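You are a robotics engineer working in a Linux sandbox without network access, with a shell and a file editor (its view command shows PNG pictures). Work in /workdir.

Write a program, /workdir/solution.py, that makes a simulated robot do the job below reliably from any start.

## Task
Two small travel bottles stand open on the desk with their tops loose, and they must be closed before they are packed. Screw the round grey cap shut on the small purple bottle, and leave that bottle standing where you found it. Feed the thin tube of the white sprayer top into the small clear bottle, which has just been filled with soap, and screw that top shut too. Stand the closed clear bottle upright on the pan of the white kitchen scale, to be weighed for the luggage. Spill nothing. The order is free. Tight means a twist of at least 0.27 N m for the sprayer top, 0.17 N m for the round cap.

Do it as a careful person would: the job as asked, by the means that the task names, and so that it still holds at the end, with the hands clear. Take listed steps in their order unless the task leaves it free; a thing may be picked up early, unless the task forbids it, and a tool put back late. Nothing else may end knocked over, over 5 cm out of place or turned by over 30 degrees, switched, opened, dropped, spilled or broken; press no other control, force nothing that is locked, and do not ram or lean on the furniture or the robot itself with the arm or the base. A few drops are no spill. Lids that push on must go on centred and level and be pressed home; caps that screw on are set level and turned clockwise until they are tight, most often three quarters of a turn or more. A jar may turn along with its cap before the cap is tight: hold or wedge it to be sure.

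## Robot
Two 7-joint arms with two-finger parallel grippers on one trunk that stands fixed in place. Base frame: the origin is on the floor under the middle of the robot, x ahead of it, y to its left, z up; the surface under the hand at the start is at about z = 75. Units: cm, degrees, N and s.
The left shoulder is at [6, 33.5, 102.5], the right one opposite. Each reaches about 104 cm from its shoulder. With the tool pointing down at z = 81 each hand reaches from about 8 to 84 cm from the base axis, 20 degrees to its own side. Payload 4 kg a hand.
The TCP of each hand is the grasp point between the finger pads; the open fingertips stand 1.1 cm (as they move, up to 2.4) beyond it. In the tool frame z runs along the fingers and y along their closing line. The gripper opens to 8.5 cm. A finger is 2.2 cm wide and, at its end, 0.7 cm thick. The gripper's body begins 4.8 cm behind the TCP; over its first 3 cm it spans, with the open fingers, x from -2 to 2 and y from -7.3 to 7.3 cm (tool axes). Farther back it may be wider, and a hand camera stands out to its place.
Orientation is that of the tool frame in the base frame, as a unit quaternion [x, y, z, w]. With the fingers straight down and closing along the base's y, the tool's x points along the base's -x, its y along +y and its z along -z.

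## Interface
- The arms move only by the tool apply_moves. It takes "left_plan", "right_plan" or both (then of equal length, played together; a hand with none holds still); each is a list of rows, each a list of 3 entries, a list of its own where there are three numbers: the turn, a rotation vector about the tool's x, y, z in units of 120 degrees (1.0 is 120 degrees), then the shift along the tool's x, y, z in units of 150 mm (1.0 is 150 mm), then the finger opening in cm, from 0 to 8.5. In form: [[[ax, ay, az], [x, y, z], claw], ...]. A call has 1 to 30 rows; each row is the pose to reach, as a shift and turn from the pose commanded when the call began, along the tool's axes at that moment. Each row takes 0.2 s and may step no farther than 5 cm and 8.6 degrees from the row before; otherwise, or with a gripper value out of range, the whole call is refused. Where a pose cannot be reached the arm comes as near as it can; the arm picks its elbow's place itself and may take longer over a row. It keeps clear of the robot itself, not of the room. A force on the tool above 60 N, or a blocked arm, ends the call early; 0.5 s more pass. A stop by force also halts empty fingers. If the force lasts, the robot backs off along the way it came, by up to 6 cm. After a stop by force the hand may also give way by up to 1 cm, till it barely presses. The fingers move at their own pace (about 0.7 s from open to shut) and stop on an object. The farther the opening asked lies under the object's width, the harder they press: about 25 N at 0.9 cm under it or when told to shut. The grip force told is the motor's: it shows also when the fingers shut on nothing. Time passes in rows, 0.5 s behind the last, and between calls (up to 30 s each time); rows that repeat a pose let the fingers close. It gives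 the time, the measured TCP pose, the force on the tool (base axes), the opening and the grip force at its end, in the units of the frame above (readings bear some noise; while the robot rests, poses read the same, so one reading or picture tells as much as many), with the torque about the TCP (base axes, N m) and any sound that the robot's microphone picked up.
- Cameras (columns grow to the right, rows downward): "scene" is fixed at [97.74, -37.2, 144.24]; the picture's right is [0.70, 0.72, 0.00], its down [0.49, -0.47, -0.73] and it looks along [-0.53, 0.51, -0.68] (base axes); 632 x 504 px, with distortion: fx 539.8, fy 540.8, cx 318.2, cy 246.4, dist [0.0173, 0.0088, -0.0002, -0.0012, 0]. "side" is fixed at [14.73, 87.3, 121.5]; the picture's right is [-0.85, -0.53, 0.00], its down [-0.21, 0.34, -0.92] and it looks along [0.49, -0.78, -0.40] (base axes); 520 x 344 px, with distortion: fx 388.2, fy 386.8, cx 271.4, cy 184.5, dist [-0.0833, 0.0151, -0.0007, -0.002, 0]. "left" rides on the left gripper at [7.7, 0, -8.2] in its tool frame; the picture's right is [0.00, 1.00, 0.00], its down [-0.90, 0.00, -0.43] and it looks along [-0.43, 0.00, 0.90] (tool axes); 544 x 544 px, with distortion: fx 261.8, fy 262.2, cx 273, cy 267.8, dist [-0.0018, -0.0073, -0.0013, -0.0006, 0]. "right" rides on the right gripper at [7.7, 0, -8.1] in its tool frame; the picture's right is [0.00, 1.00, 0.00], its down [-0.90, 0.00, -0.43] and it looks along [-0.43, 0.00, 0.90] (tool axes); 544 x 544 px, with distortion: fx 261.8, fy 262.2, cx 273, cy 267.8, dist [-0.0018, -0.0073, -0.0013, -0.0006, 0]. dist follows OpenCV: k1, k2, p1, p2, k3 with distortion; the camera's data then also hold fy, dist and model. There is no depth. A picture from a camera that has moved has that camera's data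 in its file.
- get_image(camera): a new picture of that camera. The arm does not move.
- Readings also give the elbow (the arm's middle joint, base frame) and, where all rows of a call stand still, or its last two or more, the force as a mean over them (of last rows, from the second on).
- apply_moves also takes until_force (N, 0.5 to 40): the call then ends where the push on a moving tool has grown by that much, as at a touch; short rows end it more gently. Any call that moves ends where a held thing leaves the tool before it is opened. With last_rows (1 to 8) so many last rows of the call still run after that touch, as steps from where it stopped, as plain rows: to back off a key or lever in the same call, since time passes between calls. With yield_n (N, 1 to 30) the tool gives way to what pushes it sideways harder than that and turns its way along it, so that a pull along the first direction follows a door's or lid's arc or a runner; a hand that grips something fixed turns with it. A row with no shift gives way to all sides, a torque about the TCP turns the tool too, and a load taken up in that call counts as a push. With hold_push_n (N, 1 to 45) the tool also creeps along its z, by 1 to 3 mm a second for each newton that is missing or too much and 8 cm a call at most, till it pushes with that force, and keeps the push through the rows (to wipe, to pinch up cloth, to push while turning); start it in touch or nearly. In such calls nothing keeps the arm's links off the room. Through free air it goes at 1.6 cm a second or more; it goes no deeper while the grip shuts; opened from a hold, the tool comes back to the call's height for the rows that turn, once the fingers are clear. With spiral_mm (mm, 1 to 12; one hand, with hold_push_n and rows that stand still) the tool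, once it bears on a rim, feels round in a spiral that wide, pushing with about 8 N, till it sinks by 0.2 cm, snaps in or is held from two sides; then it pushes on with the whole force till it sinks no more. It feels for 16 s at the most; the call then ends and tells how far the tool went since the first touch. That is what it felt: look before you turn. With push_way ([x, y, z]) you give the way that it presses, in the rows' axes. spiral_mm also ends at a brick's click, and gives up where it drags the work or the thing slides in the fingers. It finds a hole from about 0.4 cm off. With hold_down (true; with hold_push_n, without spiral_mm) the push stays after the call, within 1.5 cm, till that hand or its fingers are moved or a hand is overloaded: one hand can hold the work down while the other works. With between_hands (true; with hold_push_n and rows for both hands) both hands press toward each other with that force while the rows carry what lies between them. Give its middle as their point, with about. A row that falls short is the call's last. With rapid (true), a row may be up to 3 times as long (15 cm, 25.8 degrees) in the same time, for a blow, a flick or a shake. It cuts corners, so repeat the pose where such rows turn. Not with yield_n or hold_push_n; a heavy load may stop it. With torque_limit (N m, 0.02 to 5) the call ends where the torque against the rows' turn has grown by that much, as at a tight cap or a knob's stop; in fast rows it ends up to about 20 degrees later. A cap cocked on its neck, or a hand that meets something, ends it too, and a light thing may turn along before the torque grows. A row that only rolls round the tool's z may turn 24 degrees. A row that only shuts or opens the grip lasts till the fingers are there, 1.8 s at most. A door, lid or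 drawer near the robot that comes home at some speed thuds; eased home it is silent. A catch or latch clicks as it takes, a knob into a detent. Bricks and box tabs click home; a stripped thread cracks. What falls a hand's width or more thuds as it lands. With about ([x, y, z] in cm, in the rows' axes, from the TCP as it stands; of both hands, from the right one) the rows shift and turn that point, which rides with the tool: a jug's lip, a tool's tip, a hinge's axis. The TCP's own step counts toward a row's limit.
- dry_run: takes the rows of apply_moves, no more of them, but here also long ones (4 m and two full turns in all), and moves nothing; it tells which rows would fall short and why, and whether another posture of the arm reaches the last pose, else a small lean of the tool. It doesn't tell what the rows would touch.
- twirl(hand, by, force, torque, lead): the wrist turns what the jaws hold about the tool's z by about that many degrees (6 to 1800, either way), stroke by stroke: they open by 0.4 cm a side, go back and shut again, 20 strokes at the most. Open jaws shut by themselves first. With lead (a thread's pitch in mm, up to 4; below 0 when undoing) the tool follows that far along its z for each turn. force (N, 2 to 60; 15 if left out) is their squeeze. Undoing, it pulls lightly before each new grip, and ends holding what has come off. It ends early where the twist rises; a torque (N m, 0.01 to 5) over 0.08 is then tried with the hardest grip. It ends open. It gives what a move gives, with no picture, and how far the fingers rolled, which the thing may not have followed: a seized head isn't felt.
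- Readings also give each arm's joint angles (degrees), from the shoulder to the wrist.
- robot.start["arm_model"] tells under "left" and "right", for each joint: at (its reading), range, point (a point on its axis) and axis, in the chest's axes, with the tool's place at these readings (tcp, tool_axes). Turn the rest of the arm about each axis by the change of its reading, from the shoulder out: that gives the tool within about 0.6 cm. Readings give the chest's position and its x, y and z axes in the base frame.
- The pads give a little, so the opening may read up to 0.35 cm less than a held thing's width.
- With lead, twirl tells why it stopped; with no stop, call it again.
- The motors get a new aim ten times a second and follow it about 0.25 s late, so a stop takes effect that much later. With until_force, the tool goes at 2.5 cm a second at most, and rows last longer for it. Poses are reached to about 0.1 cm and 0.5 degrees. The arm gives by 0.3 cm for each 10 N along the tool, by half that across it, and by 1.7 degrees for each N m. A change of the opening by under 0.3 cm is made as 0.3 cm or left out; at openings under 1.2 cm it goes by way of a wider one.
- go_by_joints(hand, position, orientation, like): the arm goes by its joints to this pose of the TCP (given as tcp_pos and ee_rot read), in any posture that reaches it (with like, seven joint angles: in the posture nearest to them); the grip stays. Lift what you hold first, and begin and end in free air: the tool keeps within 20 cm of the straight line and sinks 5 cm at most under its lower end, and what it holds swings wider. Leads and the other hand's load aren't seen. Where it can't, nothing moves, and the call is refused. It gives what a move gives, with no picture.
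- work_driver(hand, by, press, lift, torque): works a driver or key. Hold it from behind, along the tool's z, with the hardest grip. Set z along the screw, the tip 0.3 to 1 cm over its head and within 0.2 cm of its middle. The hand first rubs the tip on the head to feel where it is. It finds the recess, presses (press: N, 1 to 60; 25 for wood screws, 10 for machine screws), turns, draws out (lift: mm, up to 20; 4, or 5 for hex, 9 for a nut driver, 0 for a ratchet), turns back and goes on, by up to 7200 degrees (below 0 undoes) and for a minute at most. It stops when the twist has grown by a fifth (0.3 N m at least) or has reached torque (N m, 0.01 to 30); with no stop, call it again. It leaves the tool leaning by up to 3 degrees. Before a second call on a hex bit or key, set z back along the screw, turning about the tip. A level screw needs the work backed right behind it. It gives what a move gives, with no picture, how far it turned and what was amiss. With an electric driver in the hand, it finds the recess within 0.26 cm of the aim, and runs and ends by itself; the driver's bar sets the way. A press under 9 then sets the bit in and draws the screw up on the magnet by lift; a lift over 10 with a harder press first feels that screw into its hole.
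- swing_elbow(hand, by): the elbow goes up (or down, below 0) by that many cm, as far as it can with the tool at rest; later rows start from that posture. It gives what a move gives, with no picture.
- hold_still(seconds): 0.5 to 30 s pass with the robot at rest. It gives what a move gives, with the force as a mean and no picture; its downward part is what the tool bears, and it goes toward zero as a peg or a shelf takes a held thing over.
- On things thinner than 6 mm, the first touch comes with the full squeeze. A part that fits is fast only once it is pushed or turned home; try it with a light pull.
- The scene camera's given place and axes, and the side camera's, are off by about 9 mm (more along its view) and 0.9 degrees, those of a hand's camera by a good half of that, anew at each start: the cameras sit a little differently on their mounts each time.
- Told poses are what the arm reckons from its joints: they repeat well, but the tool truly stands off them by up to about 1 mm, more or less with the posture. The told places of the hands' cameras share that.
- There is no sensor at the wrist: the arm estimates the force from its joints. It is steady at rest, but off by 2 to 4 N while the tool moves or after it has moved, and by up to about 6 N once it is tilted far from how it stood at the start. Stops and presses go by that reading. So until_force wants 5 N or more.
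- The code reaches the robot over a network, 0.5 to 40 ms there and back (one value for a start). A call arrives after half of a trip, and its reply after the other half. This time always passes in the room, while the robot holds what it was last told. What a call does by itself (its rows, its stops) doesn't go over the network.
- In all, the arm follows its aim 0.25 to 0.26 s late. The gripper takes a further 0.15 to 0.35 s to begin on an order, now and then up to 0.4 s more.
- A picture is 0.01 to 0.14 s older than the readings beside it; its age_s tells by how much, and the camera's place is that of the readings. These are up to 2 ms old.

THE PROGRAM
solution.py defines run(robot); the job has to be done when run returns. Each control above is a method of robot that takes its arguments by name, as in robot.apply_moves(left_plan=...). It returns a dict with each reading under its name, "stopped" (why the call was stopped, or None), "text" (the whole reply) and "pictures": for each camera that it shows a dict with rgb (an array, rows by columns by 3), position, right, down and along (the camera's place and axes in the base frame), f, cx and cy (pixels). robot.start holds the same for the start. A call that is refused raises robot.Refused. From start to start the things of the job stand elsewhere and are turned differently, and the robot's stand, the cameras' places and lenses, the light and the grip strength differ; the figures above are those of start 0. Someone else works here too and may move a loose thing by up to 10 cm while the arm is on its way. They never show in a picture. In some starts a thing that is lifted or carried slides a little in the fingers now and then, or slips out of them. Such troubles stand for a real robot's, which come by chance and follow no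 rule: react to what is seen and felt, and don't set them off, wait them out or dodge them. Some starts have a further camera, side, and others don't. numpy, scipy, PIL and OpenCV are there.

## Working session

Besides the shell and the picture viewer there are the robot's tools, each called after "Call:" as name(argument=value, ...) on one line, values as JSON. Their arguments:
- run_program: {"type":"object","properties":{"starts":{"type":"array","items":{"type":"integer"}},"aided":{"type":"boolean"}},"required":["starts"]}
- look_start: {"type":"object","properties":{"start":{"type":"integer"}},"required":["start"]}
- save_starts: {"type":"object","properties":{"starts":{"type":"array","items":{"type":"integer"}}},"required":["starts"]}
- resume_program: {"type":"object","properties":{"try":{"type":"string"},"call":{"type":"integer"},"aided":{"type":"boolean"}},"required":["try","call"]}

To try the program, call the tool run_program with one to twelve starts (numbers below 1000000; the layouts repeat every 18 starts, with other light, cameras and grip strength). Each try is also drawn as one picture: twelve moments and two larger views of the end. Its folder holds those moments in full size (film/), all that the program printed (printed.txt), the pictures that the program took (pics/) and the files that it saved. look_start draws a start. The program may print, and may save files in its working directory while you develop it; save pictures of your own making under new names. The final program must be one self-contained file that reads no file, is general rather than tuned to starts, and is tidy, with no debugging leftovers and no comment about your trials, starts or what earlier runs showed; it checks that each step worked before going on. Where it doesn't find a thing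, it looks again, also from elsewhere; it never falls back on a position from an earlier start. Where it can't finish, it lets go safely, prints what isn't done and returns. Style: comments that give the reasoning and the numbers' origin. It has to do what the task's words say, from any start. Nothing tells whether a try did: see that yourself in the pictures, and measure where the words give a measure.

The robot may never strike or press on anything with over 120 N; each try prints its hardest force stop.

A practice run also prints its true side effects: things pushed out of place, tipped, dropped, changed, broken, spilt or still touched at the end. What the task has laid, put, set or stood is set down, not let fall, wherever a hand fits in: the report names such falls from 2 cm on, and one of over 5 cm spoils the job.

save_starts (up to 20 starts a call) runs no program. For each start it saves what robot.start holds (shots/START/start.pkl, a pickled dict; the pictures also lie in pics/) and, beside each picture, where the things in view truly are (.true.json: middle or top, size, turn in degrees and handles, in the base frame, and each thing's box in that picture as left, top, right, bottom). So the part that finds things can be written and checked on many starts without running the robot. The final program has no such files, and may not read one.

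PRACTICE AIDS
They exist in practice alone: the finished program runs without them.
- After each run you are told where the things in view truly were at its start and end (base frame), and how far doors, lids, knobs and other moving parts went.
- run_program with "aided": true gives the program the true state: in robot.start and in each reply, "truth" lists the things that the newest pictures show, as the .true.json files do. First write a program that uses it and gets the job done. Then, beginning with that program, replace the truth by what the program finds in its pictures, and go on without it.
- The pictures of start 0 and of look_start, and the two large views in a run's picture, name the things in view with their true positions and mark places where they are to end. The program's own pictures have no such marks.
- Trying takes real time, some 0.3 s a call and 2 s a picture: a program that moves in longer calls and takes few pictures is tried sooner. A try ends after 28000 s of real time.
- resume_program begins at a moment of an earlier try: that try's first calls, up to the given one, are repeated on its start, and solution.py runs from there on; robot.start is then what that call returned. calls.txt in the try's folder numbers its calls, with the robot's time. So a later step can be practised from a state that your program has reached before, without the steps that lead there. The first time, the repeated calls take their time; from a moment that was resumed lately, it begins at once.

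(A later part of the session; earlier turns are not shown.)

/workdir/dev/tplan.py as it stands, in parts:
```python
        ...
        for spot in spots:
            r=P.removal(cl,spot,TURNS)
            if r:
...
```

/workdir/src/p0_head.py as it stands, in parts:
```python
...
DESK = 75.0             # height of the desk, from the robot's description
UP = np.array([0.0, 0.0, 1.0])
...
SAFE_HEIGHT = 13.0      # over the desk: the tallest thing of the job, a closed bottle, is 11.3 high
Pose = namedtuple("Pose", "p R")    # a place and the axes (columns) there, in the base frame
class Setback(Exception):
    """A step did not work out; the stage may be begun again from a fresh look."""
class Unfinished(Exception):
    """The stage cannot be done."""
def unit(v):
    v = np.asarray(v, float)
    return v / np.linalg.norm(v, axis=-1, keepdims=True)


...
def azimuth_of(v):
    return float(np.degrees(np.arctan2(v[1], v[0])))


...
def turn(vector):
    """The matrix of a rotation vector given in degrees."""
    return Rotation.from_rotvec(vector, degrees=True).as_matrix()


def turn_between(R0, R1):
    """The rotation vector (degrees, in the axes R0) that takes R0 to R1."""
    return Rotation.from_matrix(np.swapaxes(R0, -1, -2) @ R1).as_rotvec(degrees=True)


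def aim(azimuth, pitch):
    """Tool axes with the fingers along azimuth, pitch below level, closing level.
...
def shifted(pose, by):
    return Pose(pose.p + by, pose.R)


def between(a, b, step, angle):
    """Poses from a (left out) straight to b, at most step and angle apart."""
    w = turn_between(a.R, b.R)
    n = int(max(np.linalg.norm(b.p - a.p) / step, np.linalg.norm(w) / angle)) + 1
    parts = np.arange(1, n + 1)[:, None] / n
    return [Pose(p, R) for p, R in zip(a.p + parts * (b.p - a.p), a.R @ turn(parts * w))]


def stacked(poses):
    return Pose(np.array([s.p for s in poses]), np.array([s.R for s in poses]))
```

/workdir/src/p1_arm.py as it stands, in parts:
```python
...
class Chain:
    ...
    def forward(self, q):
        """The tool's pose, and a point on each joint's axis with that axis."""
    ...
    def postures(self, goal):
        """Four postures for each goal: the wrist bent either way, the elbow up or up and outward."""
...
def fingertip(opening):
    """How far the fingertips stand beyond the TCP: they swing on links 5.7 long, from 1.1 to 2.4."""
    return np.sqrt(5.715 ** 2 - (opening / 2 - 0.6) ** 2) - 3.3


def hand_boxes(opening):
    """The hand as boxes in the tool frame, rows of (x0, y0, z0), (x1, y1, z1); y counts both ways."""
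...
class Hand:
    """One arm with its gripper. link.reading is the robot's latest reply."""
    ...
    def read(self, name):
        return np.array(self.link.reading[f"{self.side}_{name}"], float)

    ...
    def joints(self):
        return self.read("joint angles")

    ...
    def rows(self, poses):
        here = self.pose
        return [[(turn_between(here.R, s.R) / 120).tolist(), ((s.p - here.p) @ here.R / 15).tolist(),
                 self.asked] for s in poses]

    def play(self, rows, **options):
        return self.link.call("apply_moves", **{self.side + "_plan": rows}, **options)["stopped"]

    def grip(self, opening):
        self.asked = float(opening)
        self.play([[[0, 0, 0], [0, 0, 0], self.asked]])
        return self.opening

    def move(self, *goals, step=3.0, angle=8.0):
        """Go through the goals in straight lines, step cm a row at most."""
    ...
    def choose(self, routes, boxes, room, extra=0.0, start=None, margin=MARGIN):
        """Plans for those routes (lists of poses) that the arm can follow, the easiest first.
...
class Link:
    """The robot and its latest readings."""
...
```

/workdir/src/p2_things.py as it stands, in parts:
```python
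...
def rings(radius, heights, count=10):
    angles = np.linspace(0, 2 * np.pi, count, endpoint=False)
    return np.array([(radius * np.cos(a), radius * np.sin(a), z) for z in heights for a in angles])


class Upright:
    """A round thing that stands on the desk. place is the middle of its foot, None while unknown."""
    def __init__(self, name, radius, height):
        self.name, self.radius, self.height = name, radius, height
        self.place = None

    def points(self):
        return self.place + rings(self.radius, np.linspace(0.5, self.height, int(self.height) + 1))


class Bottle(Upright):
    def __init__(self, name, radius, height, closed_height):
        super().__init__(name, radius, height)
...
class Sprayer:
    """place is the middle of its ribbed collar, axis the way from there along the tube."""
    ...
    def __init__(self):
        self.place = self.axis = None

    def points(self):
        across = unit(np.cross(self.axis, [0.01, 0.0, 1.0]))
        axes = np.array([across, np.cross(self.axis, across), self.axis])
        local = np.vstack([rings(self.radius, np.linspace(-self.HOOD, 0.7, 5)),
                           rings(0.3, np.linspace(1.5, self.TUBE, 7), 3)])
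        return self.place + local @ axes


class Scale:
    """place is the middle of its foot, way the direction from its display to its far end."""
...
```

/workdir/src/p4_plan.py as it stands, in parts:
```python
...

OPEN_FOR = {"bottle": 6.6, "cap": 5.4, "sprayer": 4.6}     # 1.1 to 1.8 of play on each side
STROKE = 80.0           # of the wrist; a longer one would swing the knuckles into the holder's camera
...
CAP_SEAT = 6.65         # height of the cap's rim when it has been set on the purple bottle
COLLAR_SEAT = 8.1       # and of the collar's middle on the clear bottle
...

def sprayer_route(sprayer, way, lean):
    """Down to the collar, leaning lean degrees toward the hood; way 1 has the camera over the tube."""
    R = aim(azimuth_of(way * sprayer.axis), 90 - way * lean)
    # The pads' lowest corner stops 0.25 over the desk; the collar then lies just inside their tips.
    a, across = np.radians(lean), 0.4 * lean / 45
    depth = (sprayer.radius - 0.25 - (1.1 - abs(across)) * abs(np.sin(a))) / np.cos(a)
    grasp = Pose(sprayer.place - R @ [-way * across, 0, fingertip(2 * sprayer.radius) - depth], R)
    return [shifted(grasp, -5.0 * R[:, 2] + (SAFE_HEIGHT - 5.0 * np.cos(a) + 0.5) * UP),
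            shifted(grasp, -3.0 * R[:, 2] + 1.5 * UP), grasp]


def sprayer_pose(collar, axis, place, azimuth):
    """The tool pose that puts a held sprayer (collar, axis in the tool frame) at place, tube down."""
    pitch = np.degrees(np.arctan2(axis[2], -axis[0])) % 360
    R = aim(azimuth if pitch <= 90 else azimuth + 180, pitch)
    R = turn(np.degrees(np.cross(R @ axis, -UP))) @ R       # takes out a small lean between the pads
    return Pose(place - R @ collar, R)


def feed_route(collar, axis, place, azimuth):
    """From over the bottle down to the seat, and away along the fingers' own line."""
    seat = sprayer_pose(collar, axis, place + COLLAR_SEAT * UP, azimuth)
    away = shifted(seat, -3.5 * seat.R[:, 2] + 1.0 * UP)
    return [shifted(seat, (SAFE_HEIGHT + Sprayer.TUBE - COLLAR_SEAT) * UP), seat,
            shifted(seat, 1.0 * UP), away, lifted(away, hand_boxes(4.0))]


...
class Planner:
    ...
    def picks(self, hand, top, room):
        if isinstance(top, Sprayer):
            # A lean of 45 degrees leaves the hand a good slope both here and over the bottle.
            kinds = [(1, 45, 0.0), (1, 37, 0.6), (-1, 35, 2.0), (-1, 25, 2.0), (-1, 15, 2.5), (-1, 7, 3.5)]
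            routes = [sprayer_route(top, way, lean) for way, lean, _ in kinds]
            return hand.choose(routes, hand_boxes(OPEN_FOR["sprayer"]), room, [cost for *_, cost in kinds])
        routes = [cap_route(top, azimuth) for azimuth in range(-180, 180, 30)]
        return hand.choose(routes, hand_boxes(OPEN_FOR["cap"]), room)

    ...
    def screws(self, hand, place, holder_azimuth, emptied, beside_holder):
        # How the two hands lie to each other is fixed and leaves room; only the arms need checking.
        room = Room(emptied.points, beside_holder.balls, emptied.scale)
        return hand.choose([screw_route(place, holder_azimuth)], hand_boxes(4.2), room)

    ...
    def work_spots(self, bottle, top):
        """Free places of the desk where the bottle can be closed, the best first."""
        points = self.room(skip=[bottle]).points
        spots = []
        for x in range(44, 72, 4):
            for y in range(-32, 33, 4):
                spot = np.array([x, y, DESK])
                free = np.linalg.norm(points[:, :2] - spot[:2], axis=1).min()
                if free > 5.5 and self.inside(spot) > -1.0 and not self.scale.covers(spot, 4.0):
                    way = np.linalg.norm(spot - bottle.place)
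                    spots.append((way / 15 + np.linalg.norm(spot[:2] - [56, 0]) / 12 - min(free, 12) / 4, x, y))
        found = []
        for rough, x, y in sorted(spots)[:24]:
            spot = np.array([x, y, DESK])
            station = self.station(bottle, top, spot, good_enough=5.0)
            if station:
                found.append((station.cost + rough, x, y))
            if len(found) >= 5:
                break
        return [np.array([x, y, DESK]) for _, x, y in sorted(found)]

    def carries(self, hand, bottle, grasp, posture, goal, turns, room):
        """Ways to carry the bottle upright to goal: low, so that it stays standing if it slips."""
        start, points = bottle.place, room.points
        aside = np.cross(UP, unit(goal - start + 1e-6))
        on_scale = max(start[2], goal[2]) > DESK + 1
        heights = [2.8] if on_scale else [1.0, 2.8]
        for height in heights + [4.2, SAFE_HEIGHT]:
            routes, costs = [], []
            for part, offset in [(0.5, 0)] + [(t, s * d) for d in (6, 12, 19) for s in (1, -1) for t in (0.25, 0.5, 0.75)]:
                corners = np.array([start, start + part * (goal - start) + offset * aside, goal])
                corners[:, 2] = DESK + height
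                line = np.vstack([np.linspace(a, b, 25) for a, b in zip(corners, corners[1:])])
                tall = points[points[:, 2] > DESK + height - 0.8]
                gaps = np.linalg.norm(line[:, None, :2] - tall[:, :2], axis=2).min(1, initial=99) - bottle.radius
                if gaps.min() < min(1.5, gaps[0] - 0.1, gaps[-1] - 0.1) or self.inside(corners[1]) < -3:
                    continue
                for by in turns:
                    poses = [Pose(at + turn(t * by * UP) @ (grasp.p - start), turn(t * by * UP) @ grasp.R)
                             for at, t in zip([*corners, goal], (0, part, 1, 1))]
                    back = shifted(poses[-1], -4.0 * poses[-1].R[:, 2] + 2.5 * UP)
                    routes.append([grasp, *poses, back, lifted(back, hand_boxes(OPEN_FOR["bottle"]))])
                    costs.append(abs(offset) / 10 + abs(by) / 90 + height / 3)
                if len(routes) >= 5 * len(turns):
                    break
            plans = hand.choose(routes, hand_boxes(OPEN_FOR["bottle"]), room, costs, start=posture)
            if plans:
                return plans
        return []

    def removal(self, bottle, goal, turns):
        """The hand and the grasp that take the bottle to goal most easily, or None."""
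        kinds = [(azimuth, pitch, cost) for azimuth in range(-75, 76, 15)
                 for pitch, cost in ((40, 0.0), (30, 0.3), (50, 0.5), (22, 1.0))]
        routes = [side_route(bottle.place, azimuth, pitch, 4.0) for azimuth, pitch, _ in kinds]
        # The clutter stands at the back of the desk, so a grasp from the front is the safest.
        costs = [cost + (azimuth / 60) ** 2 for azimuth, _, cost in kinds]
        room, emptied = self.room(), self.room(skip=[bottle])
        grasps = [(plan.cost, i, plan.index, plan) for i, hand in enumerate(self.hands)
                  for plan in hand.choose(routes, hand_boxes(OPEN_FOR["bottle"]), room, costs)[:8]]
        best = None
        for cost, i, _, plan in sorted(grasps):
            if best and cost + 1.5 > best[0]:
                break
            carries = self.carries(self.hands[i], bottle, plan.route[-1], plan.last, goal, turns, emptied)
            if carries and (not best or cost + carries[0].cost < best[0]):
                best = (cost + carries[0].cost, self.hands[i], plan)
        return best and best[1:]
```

View /tmp/a.png

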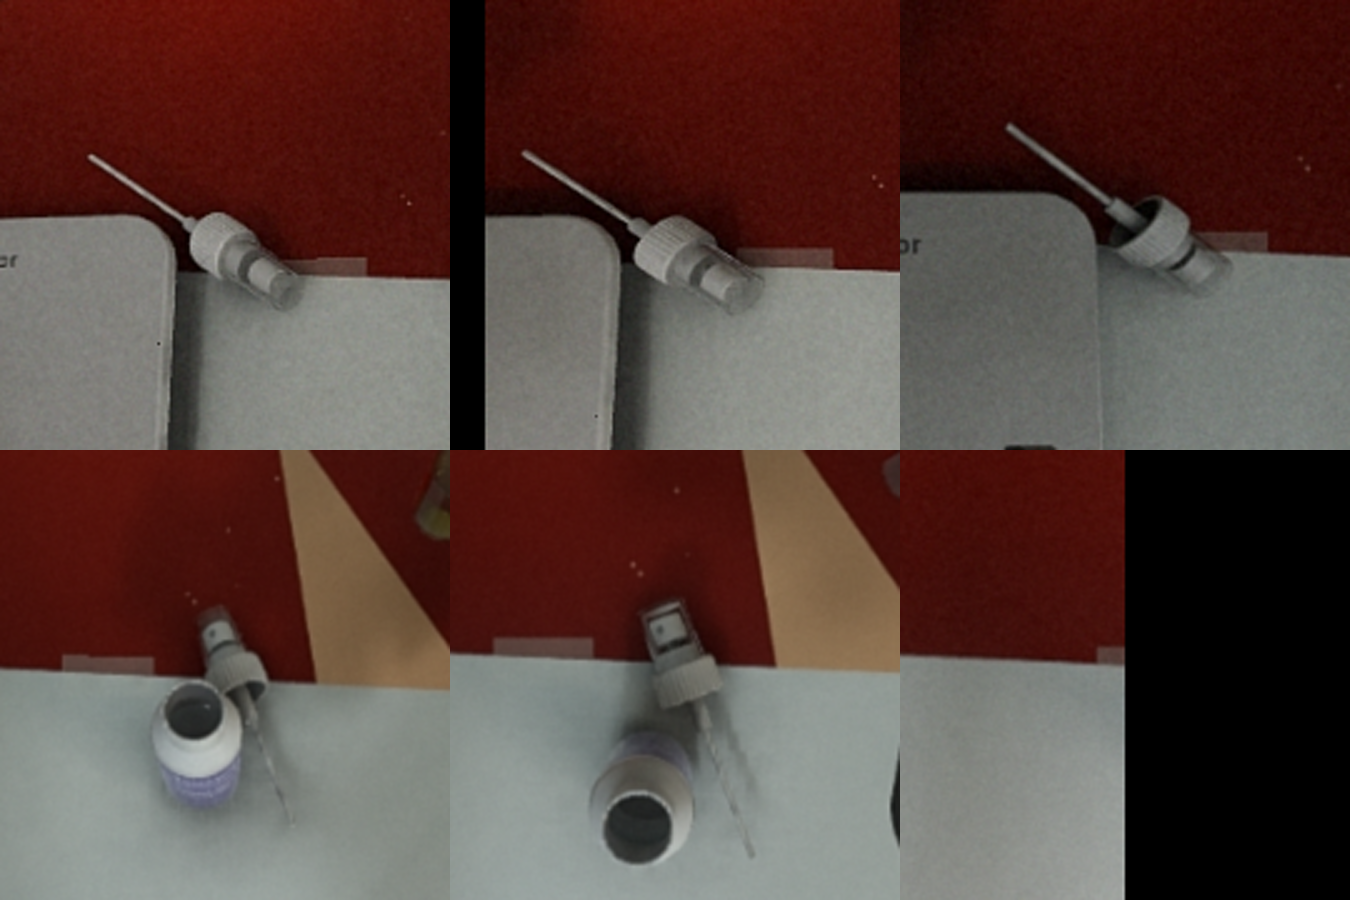

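```bash
cd /workdir/src && df -h /workdir | tail -1 && python - <<'E'
s=open('p4_plan.py').read()
a=s.index('def sprayer_route'); b=s.index('def sprayer_pose')
s=s[:a]+'''def sprayer_route(sprayer, way, lean, by_hood):
    """Down to the collar, or to the hood where the collar is hemmed in.

    The hand leans by lean toward the hood; with way 1 its camera is over the tube, with -1 opposite.
    """
    level = unit(sprayer.axis * [1, 1, 0])
    R, a = aim(azimuth_of(way * level), 90 - way * lean), np.radians(lean)
    # The pads' rear corner stops 0.25 over the desk. Their front corner goes so far that they
    # cover the collar, or stays just behind it.
    front = sprayer.place + level * (-0.9 if by_hood else 1.1 + lean / 100)
    front[2] = sprayer.place[2] - sprayer.radius + 0.25 + 2.2 * np.sin(a)
    grasp = Pose(front - R @ [way * 1.1, 0, fingertip(2 * sprayer.radius)], R)
    back = lean / 9
    return [shifted(grasp, -back * R[:, 2] + (SAFE_HEIGHT - back * np.cos(a)) * UP),
            shifted(grasp, -3.0 * R[:, 2] + 1.5 * UP), grasp]


'''+s[b:]
s=s.replace('''            kinds = [(1, 45, 0.0), (1, 37, 0.6), (-1, 35, 2.0), (-1, 25, 2.0), (-1, 15, 2.5), (-1, 7, 3.5)]
            routes = [sprayer_route(top, way, lean) for way, lean, _ in kinds]
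            return hand.choose(routes, hand_boxes(OPEN_FOR["sprayer"]), room, [cost for *_, cost in kinds])
''','''            kinds = [(1, 45, 0.0), (1, 37, 0.6), (-1, 35, 2.5), (-1, 25, 2.5), (-1, 15, 3.0), (-1, 5, 3.5)]
            routes = [sprayer_route(top, way, lean, hood) for hood in (0, 1) for way, lean, _ in kinds]
            costs = [cost + 2.0 * hood for hood in (0, 1) for *_, cost in kinds]
            return hand.choose(routes, hand_boxes(OPEN_FOR["sprayer"]), room, costs)
''')
s=s.replace('"sprayer": 4.6}     # 1.1 to 1.8','"sprayer": 4.2}     # 0.9 to 1.8')
s=s.replace("if len(found) >= 5:","if len(found) >= 3:")
s=s.replace("def carries(self, hand, bottle, grasp, posture, goal, turns, room):","def carries(self, hand, bottle, grasp, posture, goal, turns, room, high=False):")
s=s.replace("for height in heights + [4.2, SAFE_HEIGHT]:","for height in [SAFE_HEIGHT] if high else heights + [4.2]:")
s=s.replace("def removal(self, bottle, goal, turns):","def removal(self, bottle, goal, turns, high):")
s=s.replace("plan.last, goal, turns, emptied)","plan.last, goal, turns, emptied, high)")
open('p4_plan.py','w').write(s)
s=open('p2_things.py').read()
s=s.replace('''        local = np.vstack([rings(self.radius, np.linspace(-self.HOOD, 0.7, 5)),
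''','''        local = np.vstack([rings(self.radius, [-0.7, 0.7]), rings(1.0, [-self.HOOD, -2.2, -1.4]),
''')
s=s.replace('''        self.place = None

    def points(self):
        return self.place + rings(''','''        self.place = None

    @property
    def pose(self):
        return Pose(self.place, np.eye(3))

    def points(self):
        return self.place + rings(''')
s=s.replace('''        self.place = self.axis = None

''','''        self.place = self.axis = None

    @property
    def pose(self):
        return Pose(self.place, turn(azimuth_of(self.axis) * UP))

''')
open('p2_things.py','w').write(s)
E
cat > p5_job.py <<'E'
# ------------------------------------------------------------------------------------------------
# The job
# ------------------------------------------------------------------------------------------------

ANY_TURN = (0, -25, 25, -50, 50, -75, 75)      # of a carried bottle about its own axis
ATTEMPTS = 5


class Job:
    def __init__(self, robot):
        self.link = Link(robot)
        self.hands = [Hand(self.link, side) for side in ("left", "right")]
        self.purple = Bottle("purple bottle", 1.6, 7.5, 9.6)
        self.clear = Bottle("clear bottle", 1.45, 7.8, 11.2)
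        self.cap, self.sprayer, self.scale = Upright("round cap", 1.55, 3.1), Sprayer(), Scale()
        self.things = [self.purple, self.cap, self.clear, self.sprayer, self.scale]
        self.planner = Planner(self.hands, self.things, self.scale)
        self.eyes = Eyes(self)
        self.purple_home = None     # where the purple bottle belongs, if it had to be moved

    # ---- getting about

    def boxes(self, hand):
        boxes = hand_boxes(hand.opening)
        if hand.held is self.sprayer:
            tip = np.array([-1.0, 0, 1.0]) * Sprayer.TUBE if False else hand.grip_place + Sprayer.TUBE * hand.grip_axis
            parts = hand.grip_place + np.linspace(0, 1, 5)[:, None] * (tip - hand.grip_place)
            tube = np.stack([parts * [1, 0, 1] - [0.6, 0, 0.6], parts * [1, 0, 1] + 0.6], 1)
            boxes = np.vstack([boxes, tube])
        return boxes

    def travel(self, hand, plan):
        other = self.planner.other(hand)
        if not other.way_out:
            self.park(other)
        hand.travel(plan.route[0], plan.first, self.boxes(hand), self.planner.room(arm=other))

    def park(self, hand):
        """Take an idle hand to its own side, out of the other's way."""
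        rest = Pose(np.array([36.0, 1.15 * hand.chain.shoulder[1], DESK + 28]), aim(0, 60))
        if np.linalg.norm(hand.pose.p - rest.p) > 3:
            posture = min(hand.chain.postures(stacked([rest]))[0, ::2], key=lambda q: abs(q[4]) + abs(q[6]))
            hand.travel(rest, posture, self.boxes(hand), self.planner.room(arm=self.planner.other(hand)))

    def descend(self, hand, goal, **options):
        hand.way_out.append(hand.pose)
        hand.move(goal, **options)

    def withdraw(self, hand):
        if hand.way_out:
            hand.move(*hand.way_out[::-1])
            hand.way_out = []

    def touch_down(self, hand, goal):
        """Lower the hand to goal or till it bears on something; gives how far it stayed above."""
        for _ in range(3):
            free = hand.read("wrist_force")[2]
            if not hand.play(hand.rows(between(hand.pose, goal, 0.2, 2)[:30]), until_force=8):
                break
            # The force reads up to 4 N off while the arm moves, so a stop is checked at rest.
            if hand.pose.p[2] - goal.p[2] < 0.45 or hand.read("wrist_force")[2] - free > 5:
                break
        return hand.pose.p[2] - goal.p[2]

    # ---- taking and carrying

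    def grasp(self, hand, thing, plan, opening, widths):
        """Go down the plan's route, looking before each leg, and shut the fingers on the thing."""
        planned = thing.pose
        hand.grip(opening)
        self.travel(hand, plan)
        for leg, goal in enumerate(plan.route[1:] + plan.route[-1:]):
            self.eyes.confirm(hand, thing)
            spin = thing.pose.R @ planned.R.T
            if np.linalg.norm(thing.place - planned.p) > 1.5 or abs(turn_between(planned.R, thing.pose.R)[2]) > 12:
                raise Setback(f"the {thing.name} is not where it was")
            goal = Pose(thing.place + spin @ (goal.p - planned.p), spin @ goal.R)
            if leg < len(plan.route) - 1:
                self.descend(hand, goal, step=2.0)
            elif np.linalg.norm(goal.p - hand.pose.p) > 0.1:
                hand.move(goal)
        if not widths[0] < hand.grip(0) < widths[1]:
            hand.grip(opening)
            raise Setback(f"the fingers did not shut on the {thing.name}")
        hand.held = thing
        hand.grip_place = (thing.place - hand.pose.p) @ hand.pose.R * [1, 0, 1]     # the pads centre it
        hand.grip_axis = getattr(thing, "axis", UP) @ hand.pose.R
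        thing.place = hand.pose.p + hand.pose.R @ hand.grip_place
        self.planner.on_desk.append(thing.place)

    def hold(self, hand, bottle, plan):
        self.grasp(hand, bottle, plan, OPEN_FOR["bottle"], (2 * bottle.radius - 0.45, 2 * bottle.radius + 0.2))

    def let_go(self, hand):
        hand.held = None
        hand.grip(OPEN_FOR["bottle"])
        self.withdraw(hand)

    def carry(self, hand, bottle, plan):
        _, *way, down, back, up = plan.route
        width = hand.opening
        hand.move(way[0], step=0.7)
        hand.move(*way[1:], step=1.6, angle=5)
        if abs(hand.opening - width) > 0.4:
            raise Setback(f"the {bottle.name} slipped out")
        short = self.touch_down(hand, shifted(down, -0.25 * UP))
        bottle.place = (down.p + down.R @ hand.grip_place)
        hand.way_out = [up, back]
        self.let_go(hand)

    def remove(self, bottle, goals, turns):
        """Take the bottle to the first of the goals that can be got to."""
        for high in (False, True):
            for goal in goals:
                found = self.planner.removal(bottle, goal, turns, high)
                if found:
                    hand, plan = found
                    self.hold(hand, bottle, plan)
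                    if not self.carry_on(hand, bottle, goal, turns, high):
                        raise Setback(f"no way for the {bottle.name}")
                    return
        raise Unfinished(f"no hand can move the {bottle.name}")

    def carry_on(self, hand, bottle, goal, turns, high=False):
        other = self.planner.other(hand)
        self.park(other)
        plans = self.planner.carries(hand, bottle, hand.pose, hand.joints, goal, turns,
                                     self.planner.room(arm=other), high)
        if plans:
            self.carry(hand, bottle, plans[0])
        return bool(plans)

    # ---- closing a bottle

    def close(self, bottle, top):
        """Close the bottle where it stands if both hands get at it there, else at a free spot."""
        station = self.planner.station(bottle, top, bottle.place)
        if station is None:
            if bottle is self.purple and self.purple_home is None:
                self.purple_home = bottle.place
            self.remove(bottle, self.planner.work_spots(bottle, top), (0,) if bottle is self.purple else ANY_TURN)
            station = self.planner.station(bottle, top, bottle.place)
            if station is None:
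                raise Setback(f"no room to close the {bottle.name}")
        holder, worker = station.holder, station.worker
        self.hold(holder, bottle, station.hold)
        if not bottle.top:
            (self.set_cap if top is self.cap else self.feed_sprayer)(worker, holder, bottle)
        self.screw(worker, holder, bottle)
        return holder

    def pick(self, hand, holder, top, usable=lambda plan: True):
        room = self.planner.room(arm=holder)
        plan = next(filter(usable, self.planner.picks(hand, top, room)), None)
        if plan is None:
            raise Setback(f"no way to take the {top.name}")
        if top is self.cap:
            self.grasp(hand, top, plan, OPEN_FOR["cap"], (2.7, 3.3))
        else:
            self.grasp(hand, top, plan, OPEN_FOR["sprayer"], (1.6, 2.7))
        hand.way_out[1:] = [shifted(hand.pose, 3.0 * UP)]
        self.withdraw(hand)

    def screw_plan(self, hand, holder, bottle):
        plans = self.planner.screws(hand, bottle.place, azimuth_of(holder.pose.R[:, 2]),
                                    self.planner.room(), self.planner.room(arm=holder))
        if not plans:
            raise Setback(f"no way to the top of the {bottle.name}")
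        return plans[0]

    def set_cap(self, hand, holder, bottle):
        plan = self.screw_plan(hand, holder, bottle)
        self.pick(hand, holder, self.cap)
        self.travel(hand, plan)
        R = plan.route[0].R
        for height in (3.0, 1.3):
            self.eyes.sight_cap(hand, holder, bottle)
            self.descend(hand, Pose(bottle.place + (CAP_SEAT + height) * UP - R @ hand.grip_place, R), step=1.5)
        seat = Pose(bottle.place + (CAP_SEAT - 0.3) * UP - R @ hand.grip_place, R)
        short = self.touch_down(hand, seat)
        note("cap short", short)
        bottle.top, bottle.height, hand.held, self.cap.place = self.cap, bottle.closed_height, None, None

    def feed_sprayer(self, hand, holder, bottle):
        azimuth = azimuth_of(holder.pose.R[:, 2])
        room = self.planner.room(skip=[self.sprayer], arm=holder)

        def feeds(collar, axis):
            return self.planner.feeds(hand, collar, axis, bottle.place, azimuth, room)

        def usable(plan):
            p, R = plan.route[-1]
            return feeds((self.sprayer.place - p) @ R, self.sprayer.axis @ R)

        self.pick(hand, holder, self.sprayer, usable)
        plans = feeds(hand.grip_place, hand.grip_axis)
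        if not plans:
            raise Setback("no way to feed the tube in")
        self.travel(hand, plans[0])
        toward = azimuth_of(plans[0].route[0].R[:, 2])

        def over(height):
            return sprayer_pose(hand.grip_place, hand.grip_axis, bottle.place + height * UP, toward)

        entry = bottle.mouth + Sprayer.TUBE
        self.descend(hand, over(entry + 1.8), step=1.5)
        for height in (entry + 0.7, entry - 3.0, COLLAR_SEAT + 1.4):
            self.eyes.sight_sprayer(hand, holder, bottle)
            self.descend(hand, over(height), step=0.8)
        self.eyes.sight_sprayer(hand, holder, bottle)
        hand.move(over(COLLAR_SEAT + 1.0))
        short = self.touch_down(hand, over(COLLAR_SEAT))
        note("sprayer short", short)
        route = feed_route(hand.grip_place, hand.grip_axis, bottle.place, toward)
        hand.grip(hand.opening + 1.1)
        bottle.top, bottle.height, hand.held, self.sprayer.place = self.sprayer, bottle.closed_height, None, None
        hand.way_out = route[:1:-1]
        self.withdraw(hand)

    def screw(self, hand, holder, bottle):
        """Turn the top in strokes till the twist that the hand lets go of shows that it is tight."""
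        top = bottle.top
        loose = 2 * top.radius + 1.1
        if not hand.way_out:
            plan = self.screw_plan(hand, holder, bottle)
            hand.grip(OPEN_FOR["cap"])
            self.travel(hand, plan)
            self.eyes.sight_top(hand, holder, bottle)
            self.descend(hand, Pose(bottle.place + 12.5 * UP, plan.route[0].R))
            hand.asked = loose
            hand.move(Pose(bottle.place + 9.65 * UP, plan.route[0].R), step=1.0)
        first = hand.pose
        hand.way_out = [shifted(first, 7.5 * UP)]
        need = 0.24 if top is self.cap else 0.33
        turned = 0.0
        for stroke in range(14):
            width = hand.grip(0)
            start = hand.pose
            hand.play([[[0, 0, a / 120], [0, 0, 0], 0] for a in np.linspace(10, STROKE, 8)], hold_push_n=5)
            end, loaded = hand.pose, hand.read("wrist_torque")[2]
            turned += turn_between(start.R, end.R)[2]
            hl = holder.read("wrist_torque")[2]
            hand.grip(loose)
            twist = loaded - hand.read("wrist_torque")[2]
            note("stroke", stroke, "w", width, "turned %.0f z %.2f twist %.2f holder %.2f" % (turned, end.p[2] - DESK, twist, hl - holder.read("wrist_torque")[2]))
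            if twist > need:
                break
            hand.move(Pose(np.r_[first.p[:2], end.p[2] + 0.1], first.R), angle=20)
        else:
            raise Setback(f"the {top.name} does not get tight")
        bottle.tight = True
        hand.way_out = [Pose(hand.way_out[0].p, hand.pose.R)]
        self.withdraw(hand)
        self.eyes.sight_top(hand, holder, bottle)

    # ---- the stages

    def close_purple(self):
        if not self.purple.tight:
            self.let_go(self.close(self.purple, self.cap))
        if self.purple_home is not None:
            self.remove(self.purple, [self.purple_home], (0,))
            self.purple_home = None

    def close_clear(self):
        self.close(self.clear, self.sprayer)

    def weigh(self):
        if not self.clear.tight:
            raise Unfinished("the bottle is not closed")
        holder = next((hand for hand in self.hands if hand.held is self.clear), None)
        if not (holder and self.carry_on(holder, self.clear, self.scale.pan, ANY_TURN)):
            if holder:
                self.let_go(holder)
            self.remove(self.clear, [self.scale.pan], ANY_TURN)

    def recover(self):
        for hand in sorted(self.hands, key=lambda hand: isinstance(hand.held, Bottle)):
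            if hand.way_out or hand.held:
                self.let_go(hand)

    def survey(self):
        for poses in ([(65, 14, 90), (65, -19, 90)], [(52, 24, 92), (52, -19, 92)], [(40, 34, 100), (40, -30, 100)]):
            goals = [Pose(np.array(p, float), aim(0, 60)) for p in poses]
            paths = [between(hand.pose, goal, 4.0, 8) for hand, goal in zip(self.hands, goals)]
            if abs(self.hands[0].joints[6]) > 100:
                paths = []
                for hand, goal in zip(self.hands, goals):
                    q = min(hand.chain.postures(stacked([goal]))[0, ::2], key=lambda q: abs(q[4]) + abs(q[6]))
                    paths.append([Pose(*s) for s in zip(*hand.chain.forward(np.linspace(hand.joints, q, 31)[1:])[0])])
            count = max(map(len, paths))
            self.link.call("apply_moves", **{hand.side + "_plan": hand.rows(path + path[-1:] * (count - len(path)))
                                             for hand, path in zip(self.hands, paths)})
            for hand in self.hands:
                self.eyes.shoot(hand)
        self.eyes.find_all()

    def run(self):
        self.survey()
        missing = []
        for stage, goal in ((self.close_purple, "the purple bottle is not closed"),
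                            (self.close_clear, "the clear bottle is not closed"),
                            (self.weigh, "the clear bottle is not on the scale")):
            for attempt in range(ATTEMPTS):
                try:
                    stage()
                    break
                except Setback as trouble:
                    print("Setback:", trouble)
                    self.recover()
                    self.eyes.find_all()
                except Unfinished as trouble:
                    missing.append(f"{goal}: {trouble}")
                    self.recover()
                    break
            else:
                missing.append(goal)
        for hand in self.hands:
            self.park(hand)
        for text in missing:
            print("Not done:", text)


def run(robot):
    Job(robot).run()
E
cat > stub_eyes.py <<'E'
NAMES={'purple bottle':'cooling lotion bottle','clear bottle':'travel spray bottle','round cap':'round cap'}
def true_pose(T,thing):
    if thing.name=='sprayer top':
        a=unit(T['sprayer button']['axis']); return np.array(T['clear sprayer hood']['centre'])+1.75*a,a
    if thing.name=='kitchen scale': return np.array(T['kitchen scale pan']['top'])-[1.8,0,1.8],np.array([1.,0,0])
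    t=T[NAMES[thing.name]]; h={'round cap':1.55,'purple bottle':3.75,'clear bottle':3.9}[thing.name]
    return np.array(t['centre'])-[0,0,h],UP
class Eyes:
    def __init__(s,job): s.job=job
    def shoot(s,hand,tag='survey'):
        TAG[0]=tag; s.job.link.robot.get_image(camera=hand.side)
    def set(s,thing):
        p,a=true_pose(TRUTH,thing)
        if thing.name=='sprayer top': p[2]=DESK+1.22; thing.axis=a
        elif thing.name=='kitchen scale': thing.way=a
        else: p[2]=DESK if p[2]<76 else 76.8
        thing.place=p
    def find_all(s):
        s.job.link.robot.get_image(camera='scene')
        for t in s.job.things:
            if not any(b.top is t for b in(s.job.purple,s.job.clear)): s.set(t)
    def confirm(s,hand,thing): s.shoot(hand,'confirm '+thing.name); s.set(thing)
    def sight(s,hand,holder,thing,tag):
        s.shoot(hand,tag+' own'); s.shoot(holder,tag+' holder')
        p,a=true_pose(TRUTH,thing); gp=(p-hand.pose.p)@hand.pose.R
        note(tag,'in hand',hand.grip_place.round(2),'true',gp.round(2),(a@hand.pose.R).round(2))
        if np.linalg.norm(gp-hand.grip_place)>0.2: hand.grip_place=gp
        if thing.name=='sprayer top' and np.linalg.norm(a@hand.pose.R-hand.grip_axis)>0.03: hand.grip_axis=a@hand.pose.R
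    def sight_cap(s,hand,holder,bottle): s.sight(hand,holder,s.job.cap,'cap')
    def sight_sprayer(s,hand,holder,bottle): s.sight(hand,holder,s.job.sprayer,'sprayer')
    def sight_top(s,hand,holder,bottle): s.shoot(hand,'top own'); s.shoot(holder,'top holder')

E
cat > dev_tail.py <<'E'

# ---- development wrapper
import builtins, pickle, time, traceback
TRUTH={}; TAG=['']; META=[]
def note(*a):
    with open("log.txt","a") as f: builtins.print(*a,file=f)
def print(*a):
    note('##',*a); builtins.print(*a)
class Spy:
    def __init__(s,robot): s._r=robot; s.start=robot.start; s.Refused=robot.Refused; s.last=robot.start; s.n=0; s.seen={}; s.take(robot.start); s.job=None
    def take(s,r):
        for t in r.get('truth') or []: TRUTH[t['name']]=t
    def __getattr__(s,name):
        f=getattr(s._r,name)
        def call(**kw):
            try: r=f(**kw)
            except s.Refused as e:
                note('REFUSED',name,str(e)[:300],{k:np.round(v,1) for k,v in kw.items() if k in('position','like')}); raise
            s.n+=1; s.take(r)
            if name=='get_image':
                p=r['pictures'][kw['camera']]
                META.append(dict(n=s.n,cam=kw['camera'],tag=TAG[0],pic={k:v for k,v in p.items() if k!='rgb'},truth=dict(TRUTH),read={k:v for k,v in s.last.items() if k not in('pictures','text','truth')}))
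                return r
            s.last=r
            hs=[h for h in('left','right') if h+'_plan' in kw or kw.get('hand')==h]
            ex=' '.join(x for x in r['text'].split('\n') if not x.startswith(('left','right','chest','t:')))[:160]
            note('%d t%.0f'%(s.n,r['t']),name[:2],*['%s n%d p%s q%s o%.2f/%.0f F%s'%(h[0],len(kw.get(h+'_plan',[])),np.round(r[h+'_tcp_pos'],1),np.round(r[h+'_joint angles']).astype(int),r[h+'_opening'],r[h+'_finger_force'],np.round(r[h+'_wrist_force']).astype(int)) for h in hs],r['stopped'] or '',ex)
            if r.get('truth') and s.job: s.watch()
            return r
        return call
    def watch(s):
        j=s.job
        for th,n in((j.purple,'cooling lotion bottle'),(j.clear,'travel spray bottle'),(j.cap,'round cap'),(j.sprayer,'clear sprayer hood'),(j.scale,'kitchen scale pan')):
            t=TRUTH.get(n)
            if not t: continue
            p=np.array(t.get('centre') or t.get('top')); h=next((h for h in j.hands if h.held is th),None)
            key=(h.side if h else None)
            if h: p=(p-h.pose.p)@h.pose.R
            old=s.seen.get(n)
            if old and old[0]==key and np.linalg.norm(old[1]-p)<0.25: continue
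            if old and old[0]==key: note('   WATCH',n,'in',key,old[1].round(2),'->',p.round(2),'tilt',t.get('tilt'),'yaw',t.get('yaw'))
            s.seen[n]=(key,p)
def run(robot):
    spy=Spy(robot); job=Job(spy); spy.job=job; t0=time.time()
    try: job.run()
    except Exception: print(traceback.format_exc()[-900:])
    note('END real %.0f cpu %.0f'%(time.time()-t0,time.process_time()))
    pickle.dump(META,open('meta.pkl','wb'))
E
sed -i 's/tip = np.array(\[-1.0, 0, 1.0\]) \* Sprayer.TUBE if False else /tip = /' p5_job.py
cd ..; cat > build.sh <<'E'
#!/bin/bash
cd /workdir/src
case $1 in
 stub) cat p0_head.py p1_arm.py p2_things.py stub_eyes.py p4_plan.py p5_job.py dev_tail.py > ../solution.py;;
 dev) cat p0_head.py p1_arm.py p2_things.py p3_see.py p4_plan.py p5_job.py dev_tail.py > ../solution.py;;
 final) cat p0_head.py p1_arm.py p2_things.py p3_see.py p4_plan.py p5_job.py | grep -v '^ *note(' > ../solution.py;;
esac
python -m py_compile ../solution.py
E
chmod +x build.sh; ./build.sh stub; sed -i 's/P.removal(cl,spot,TURNS)/P.removal(cl,spot,TURNS,False)/' dev/tplan.py; python dev/tplan.py 11 14 3
```

```text
/dev/vda        252G  1.8G   80G   3% /
11 purple 3.2 left az-10 p22 0.8s | clear None 3 4.1s [ 60. -12.] left az15 p40 0.3s 8.1 left az-30 p22 | scale 2.7 h2.8 1.6s
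14 purple 4.9 left az-70 p22 0.8s | clear None 3 6.0s [56. -8.] left az-75 p30 1.8s 12.6 left az-20 p22 | scale 2.9 h2.8 1.1s
3 purple 3.9 left az10 p22 1.9s | clear None 3 1.8s [ 56. -16.] left az15 p40 1.7s 7.3 left az30 p22 | scale [] 0.7s
```

Call:
run_program(starts=[0,2], aided=true)

```text
start 0: the program ran to its end; ended at 286 s after 181 calls; force stops 0; side effects: none; picture: runs/014_start0/film.png
truly, at the start (base frame, cm): cooling lotion bottle middle [61.6, 26.1, 78.7], turned -15.0 degrees; travel spray bottle middle [71.3, -15.9, 78.9], turned -140.0 degrees; kitchen scale pan top [59.8, 47.2, 76.8], turned -90.0 degrees; round cap middle [52.0, -7.0, 76.5], turned -90.0 degrees; clear sprayer hood middle [66.5, -2.1, 76.1], turned -24.0 degrees; sprayer button middle [66.5, -2.2, 76.1], slid to -0.0 (shut 0.0, open 0.4); sprayer top middle [69.1, 1.7, 76.6], turned -24.0 degrees; kitchen scale tare button middle [49.4, 41.7, 76.9], slid to -0.0 (shut 0.0, open 0.2)
truly, at the end (base frame, cm): cooling lotion bottle middle [61.6, 26.1, 78.7], turned -36.0 degrees; travel spray bottle middle [59.9, 47.2, 80.7], turned -93.0 degrees; kitchen scale pan top [59.8, 47.2, 76.8], turned -90.0 degrees; kitchen scale tare button middle [49.4, 41.7, 76.9], slid to -0.0 (shut 0.0, open 0.2); clear sprayer hood middle [59.9, 47.2, 86.1], turned -31.0 degrees; sprayer button middle [59.9, 47.2, 86.3], slid to -0.0 (shut 0.0, open 0.4); sprayer top middle [59.9, 47.2, 81.6], turned -31.0 degrees; round cap middle [61.6, 26.1, 82.9], turned -32.0 degrees; kitchen scale middle [58.0, 47.2, 75.9], turned -90.0 degrees
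truly, parts that move: sprayer button slides from 0 (shut) to 4 (open) mm: -0 at the start, -0 to -0 on the way, -0 at the end; kitchen scale tare button slides from 0 (shut) to 2 (open) mm: -0 at the start, -0 to -0 on the way, -0 at the end; hand soap pump slides from 0 (shut) to 13 (open) mm: -0 at the start, -0 to -0 on the way, -0 at the end; right desk drawer slides from 0 (shut) to 350 (open) mm: 0 at the start, 0 to 0 on the way, 0 at the end; left desk drawer slides from 0 (shut) to 350 (open) mm: 0 at the start, 0 to 0 on the way, 0 at the end; laptop lid turns from 0 (shut) to 135 (open) degrees: -0 at the start, -0 to -0 on the way, -0 at the end

start 2: the program ran to its end; ended at 149 s after 125 calls; force stops 0; side effects: none; picture: runs/014_start2/film.png
truly, at the start (base frame, cm): cooling lotion bottle middle [43.4, 3.9, 78.7], turned -97.0 degrees; travel spray bottle middle [76.7, -12.1, 78.9], turned -172.0 degrees; kitchen scale pan top [59.8, 15.9, 76.8], turned -90.0 degrees; kitchen scale tare button middle [49.4, 10.4, 76.9], slid to -0.0 (shut 0.0, open 0.2); kitchen scale middle [58.0, 15.9, 75.9], turned -90.0 degrees; round cap middle [52.0, -7.0, 76.5], turned -90.0 degrees; sprayer top middle [69.1, 1.7, 76.6], turned -24.0 degrees; sprayer button middle [66.5, -2.2, 76.1], slid to -0.0 (shut 0.0, open 0.4); clear sprayer hood middle [66.5, -2.1, 76.1], turned -24.0 degrees
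truly, at the end (base frame, cm): cooling lotion bottle middle [43.6, 3.9, 78.7], turned -133.0 degrees; travel spray bottle middle [52.0, -7.9, 78.9], turned -171.0 degrees; kitchen scale pan top [59.8, 15.9, 76.8], turned -90.0 degrees; round cap middle [43.6, 3.9, 82.9], turned -86.0 degrees; kitchen scale tare button middle [49.4, 10.4, 76.9], slid to -0.0 (shut 0.0, open 0.2); kitchen scale middle [58.0, 15.9, 75.9], turned -90.0 degrees
truly, parts that move: kitchen scale tare button slides from 0 (shut) to 2 (open) mm: -0 at the start, -0 to -0 on the way, -0 at the end; sprayer button slides from 0 (shut) to 4 (open) mm: -0 at the start, -0 to -0 on the way, -0 at the end; hand soap pump slides from 0 (shut) to 13 (open) mm: -0 at the start, -0 to -0 on the way, -0 at the end; right desk drawer slides from 0 (shut) to 350 (open) mm: 0 at the start, 0 to 0 on the way, 0 at the end
Setback: no free way for the left arm
Setback: no free way for the left arm
Setback: no free way for the left arm
Setback: no free way for the left arm
Setback: no free way for the left arm
Not done: the clear bottle is not closed
Not done: the clear bottle is not on the scale: the bottle is not closed
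```

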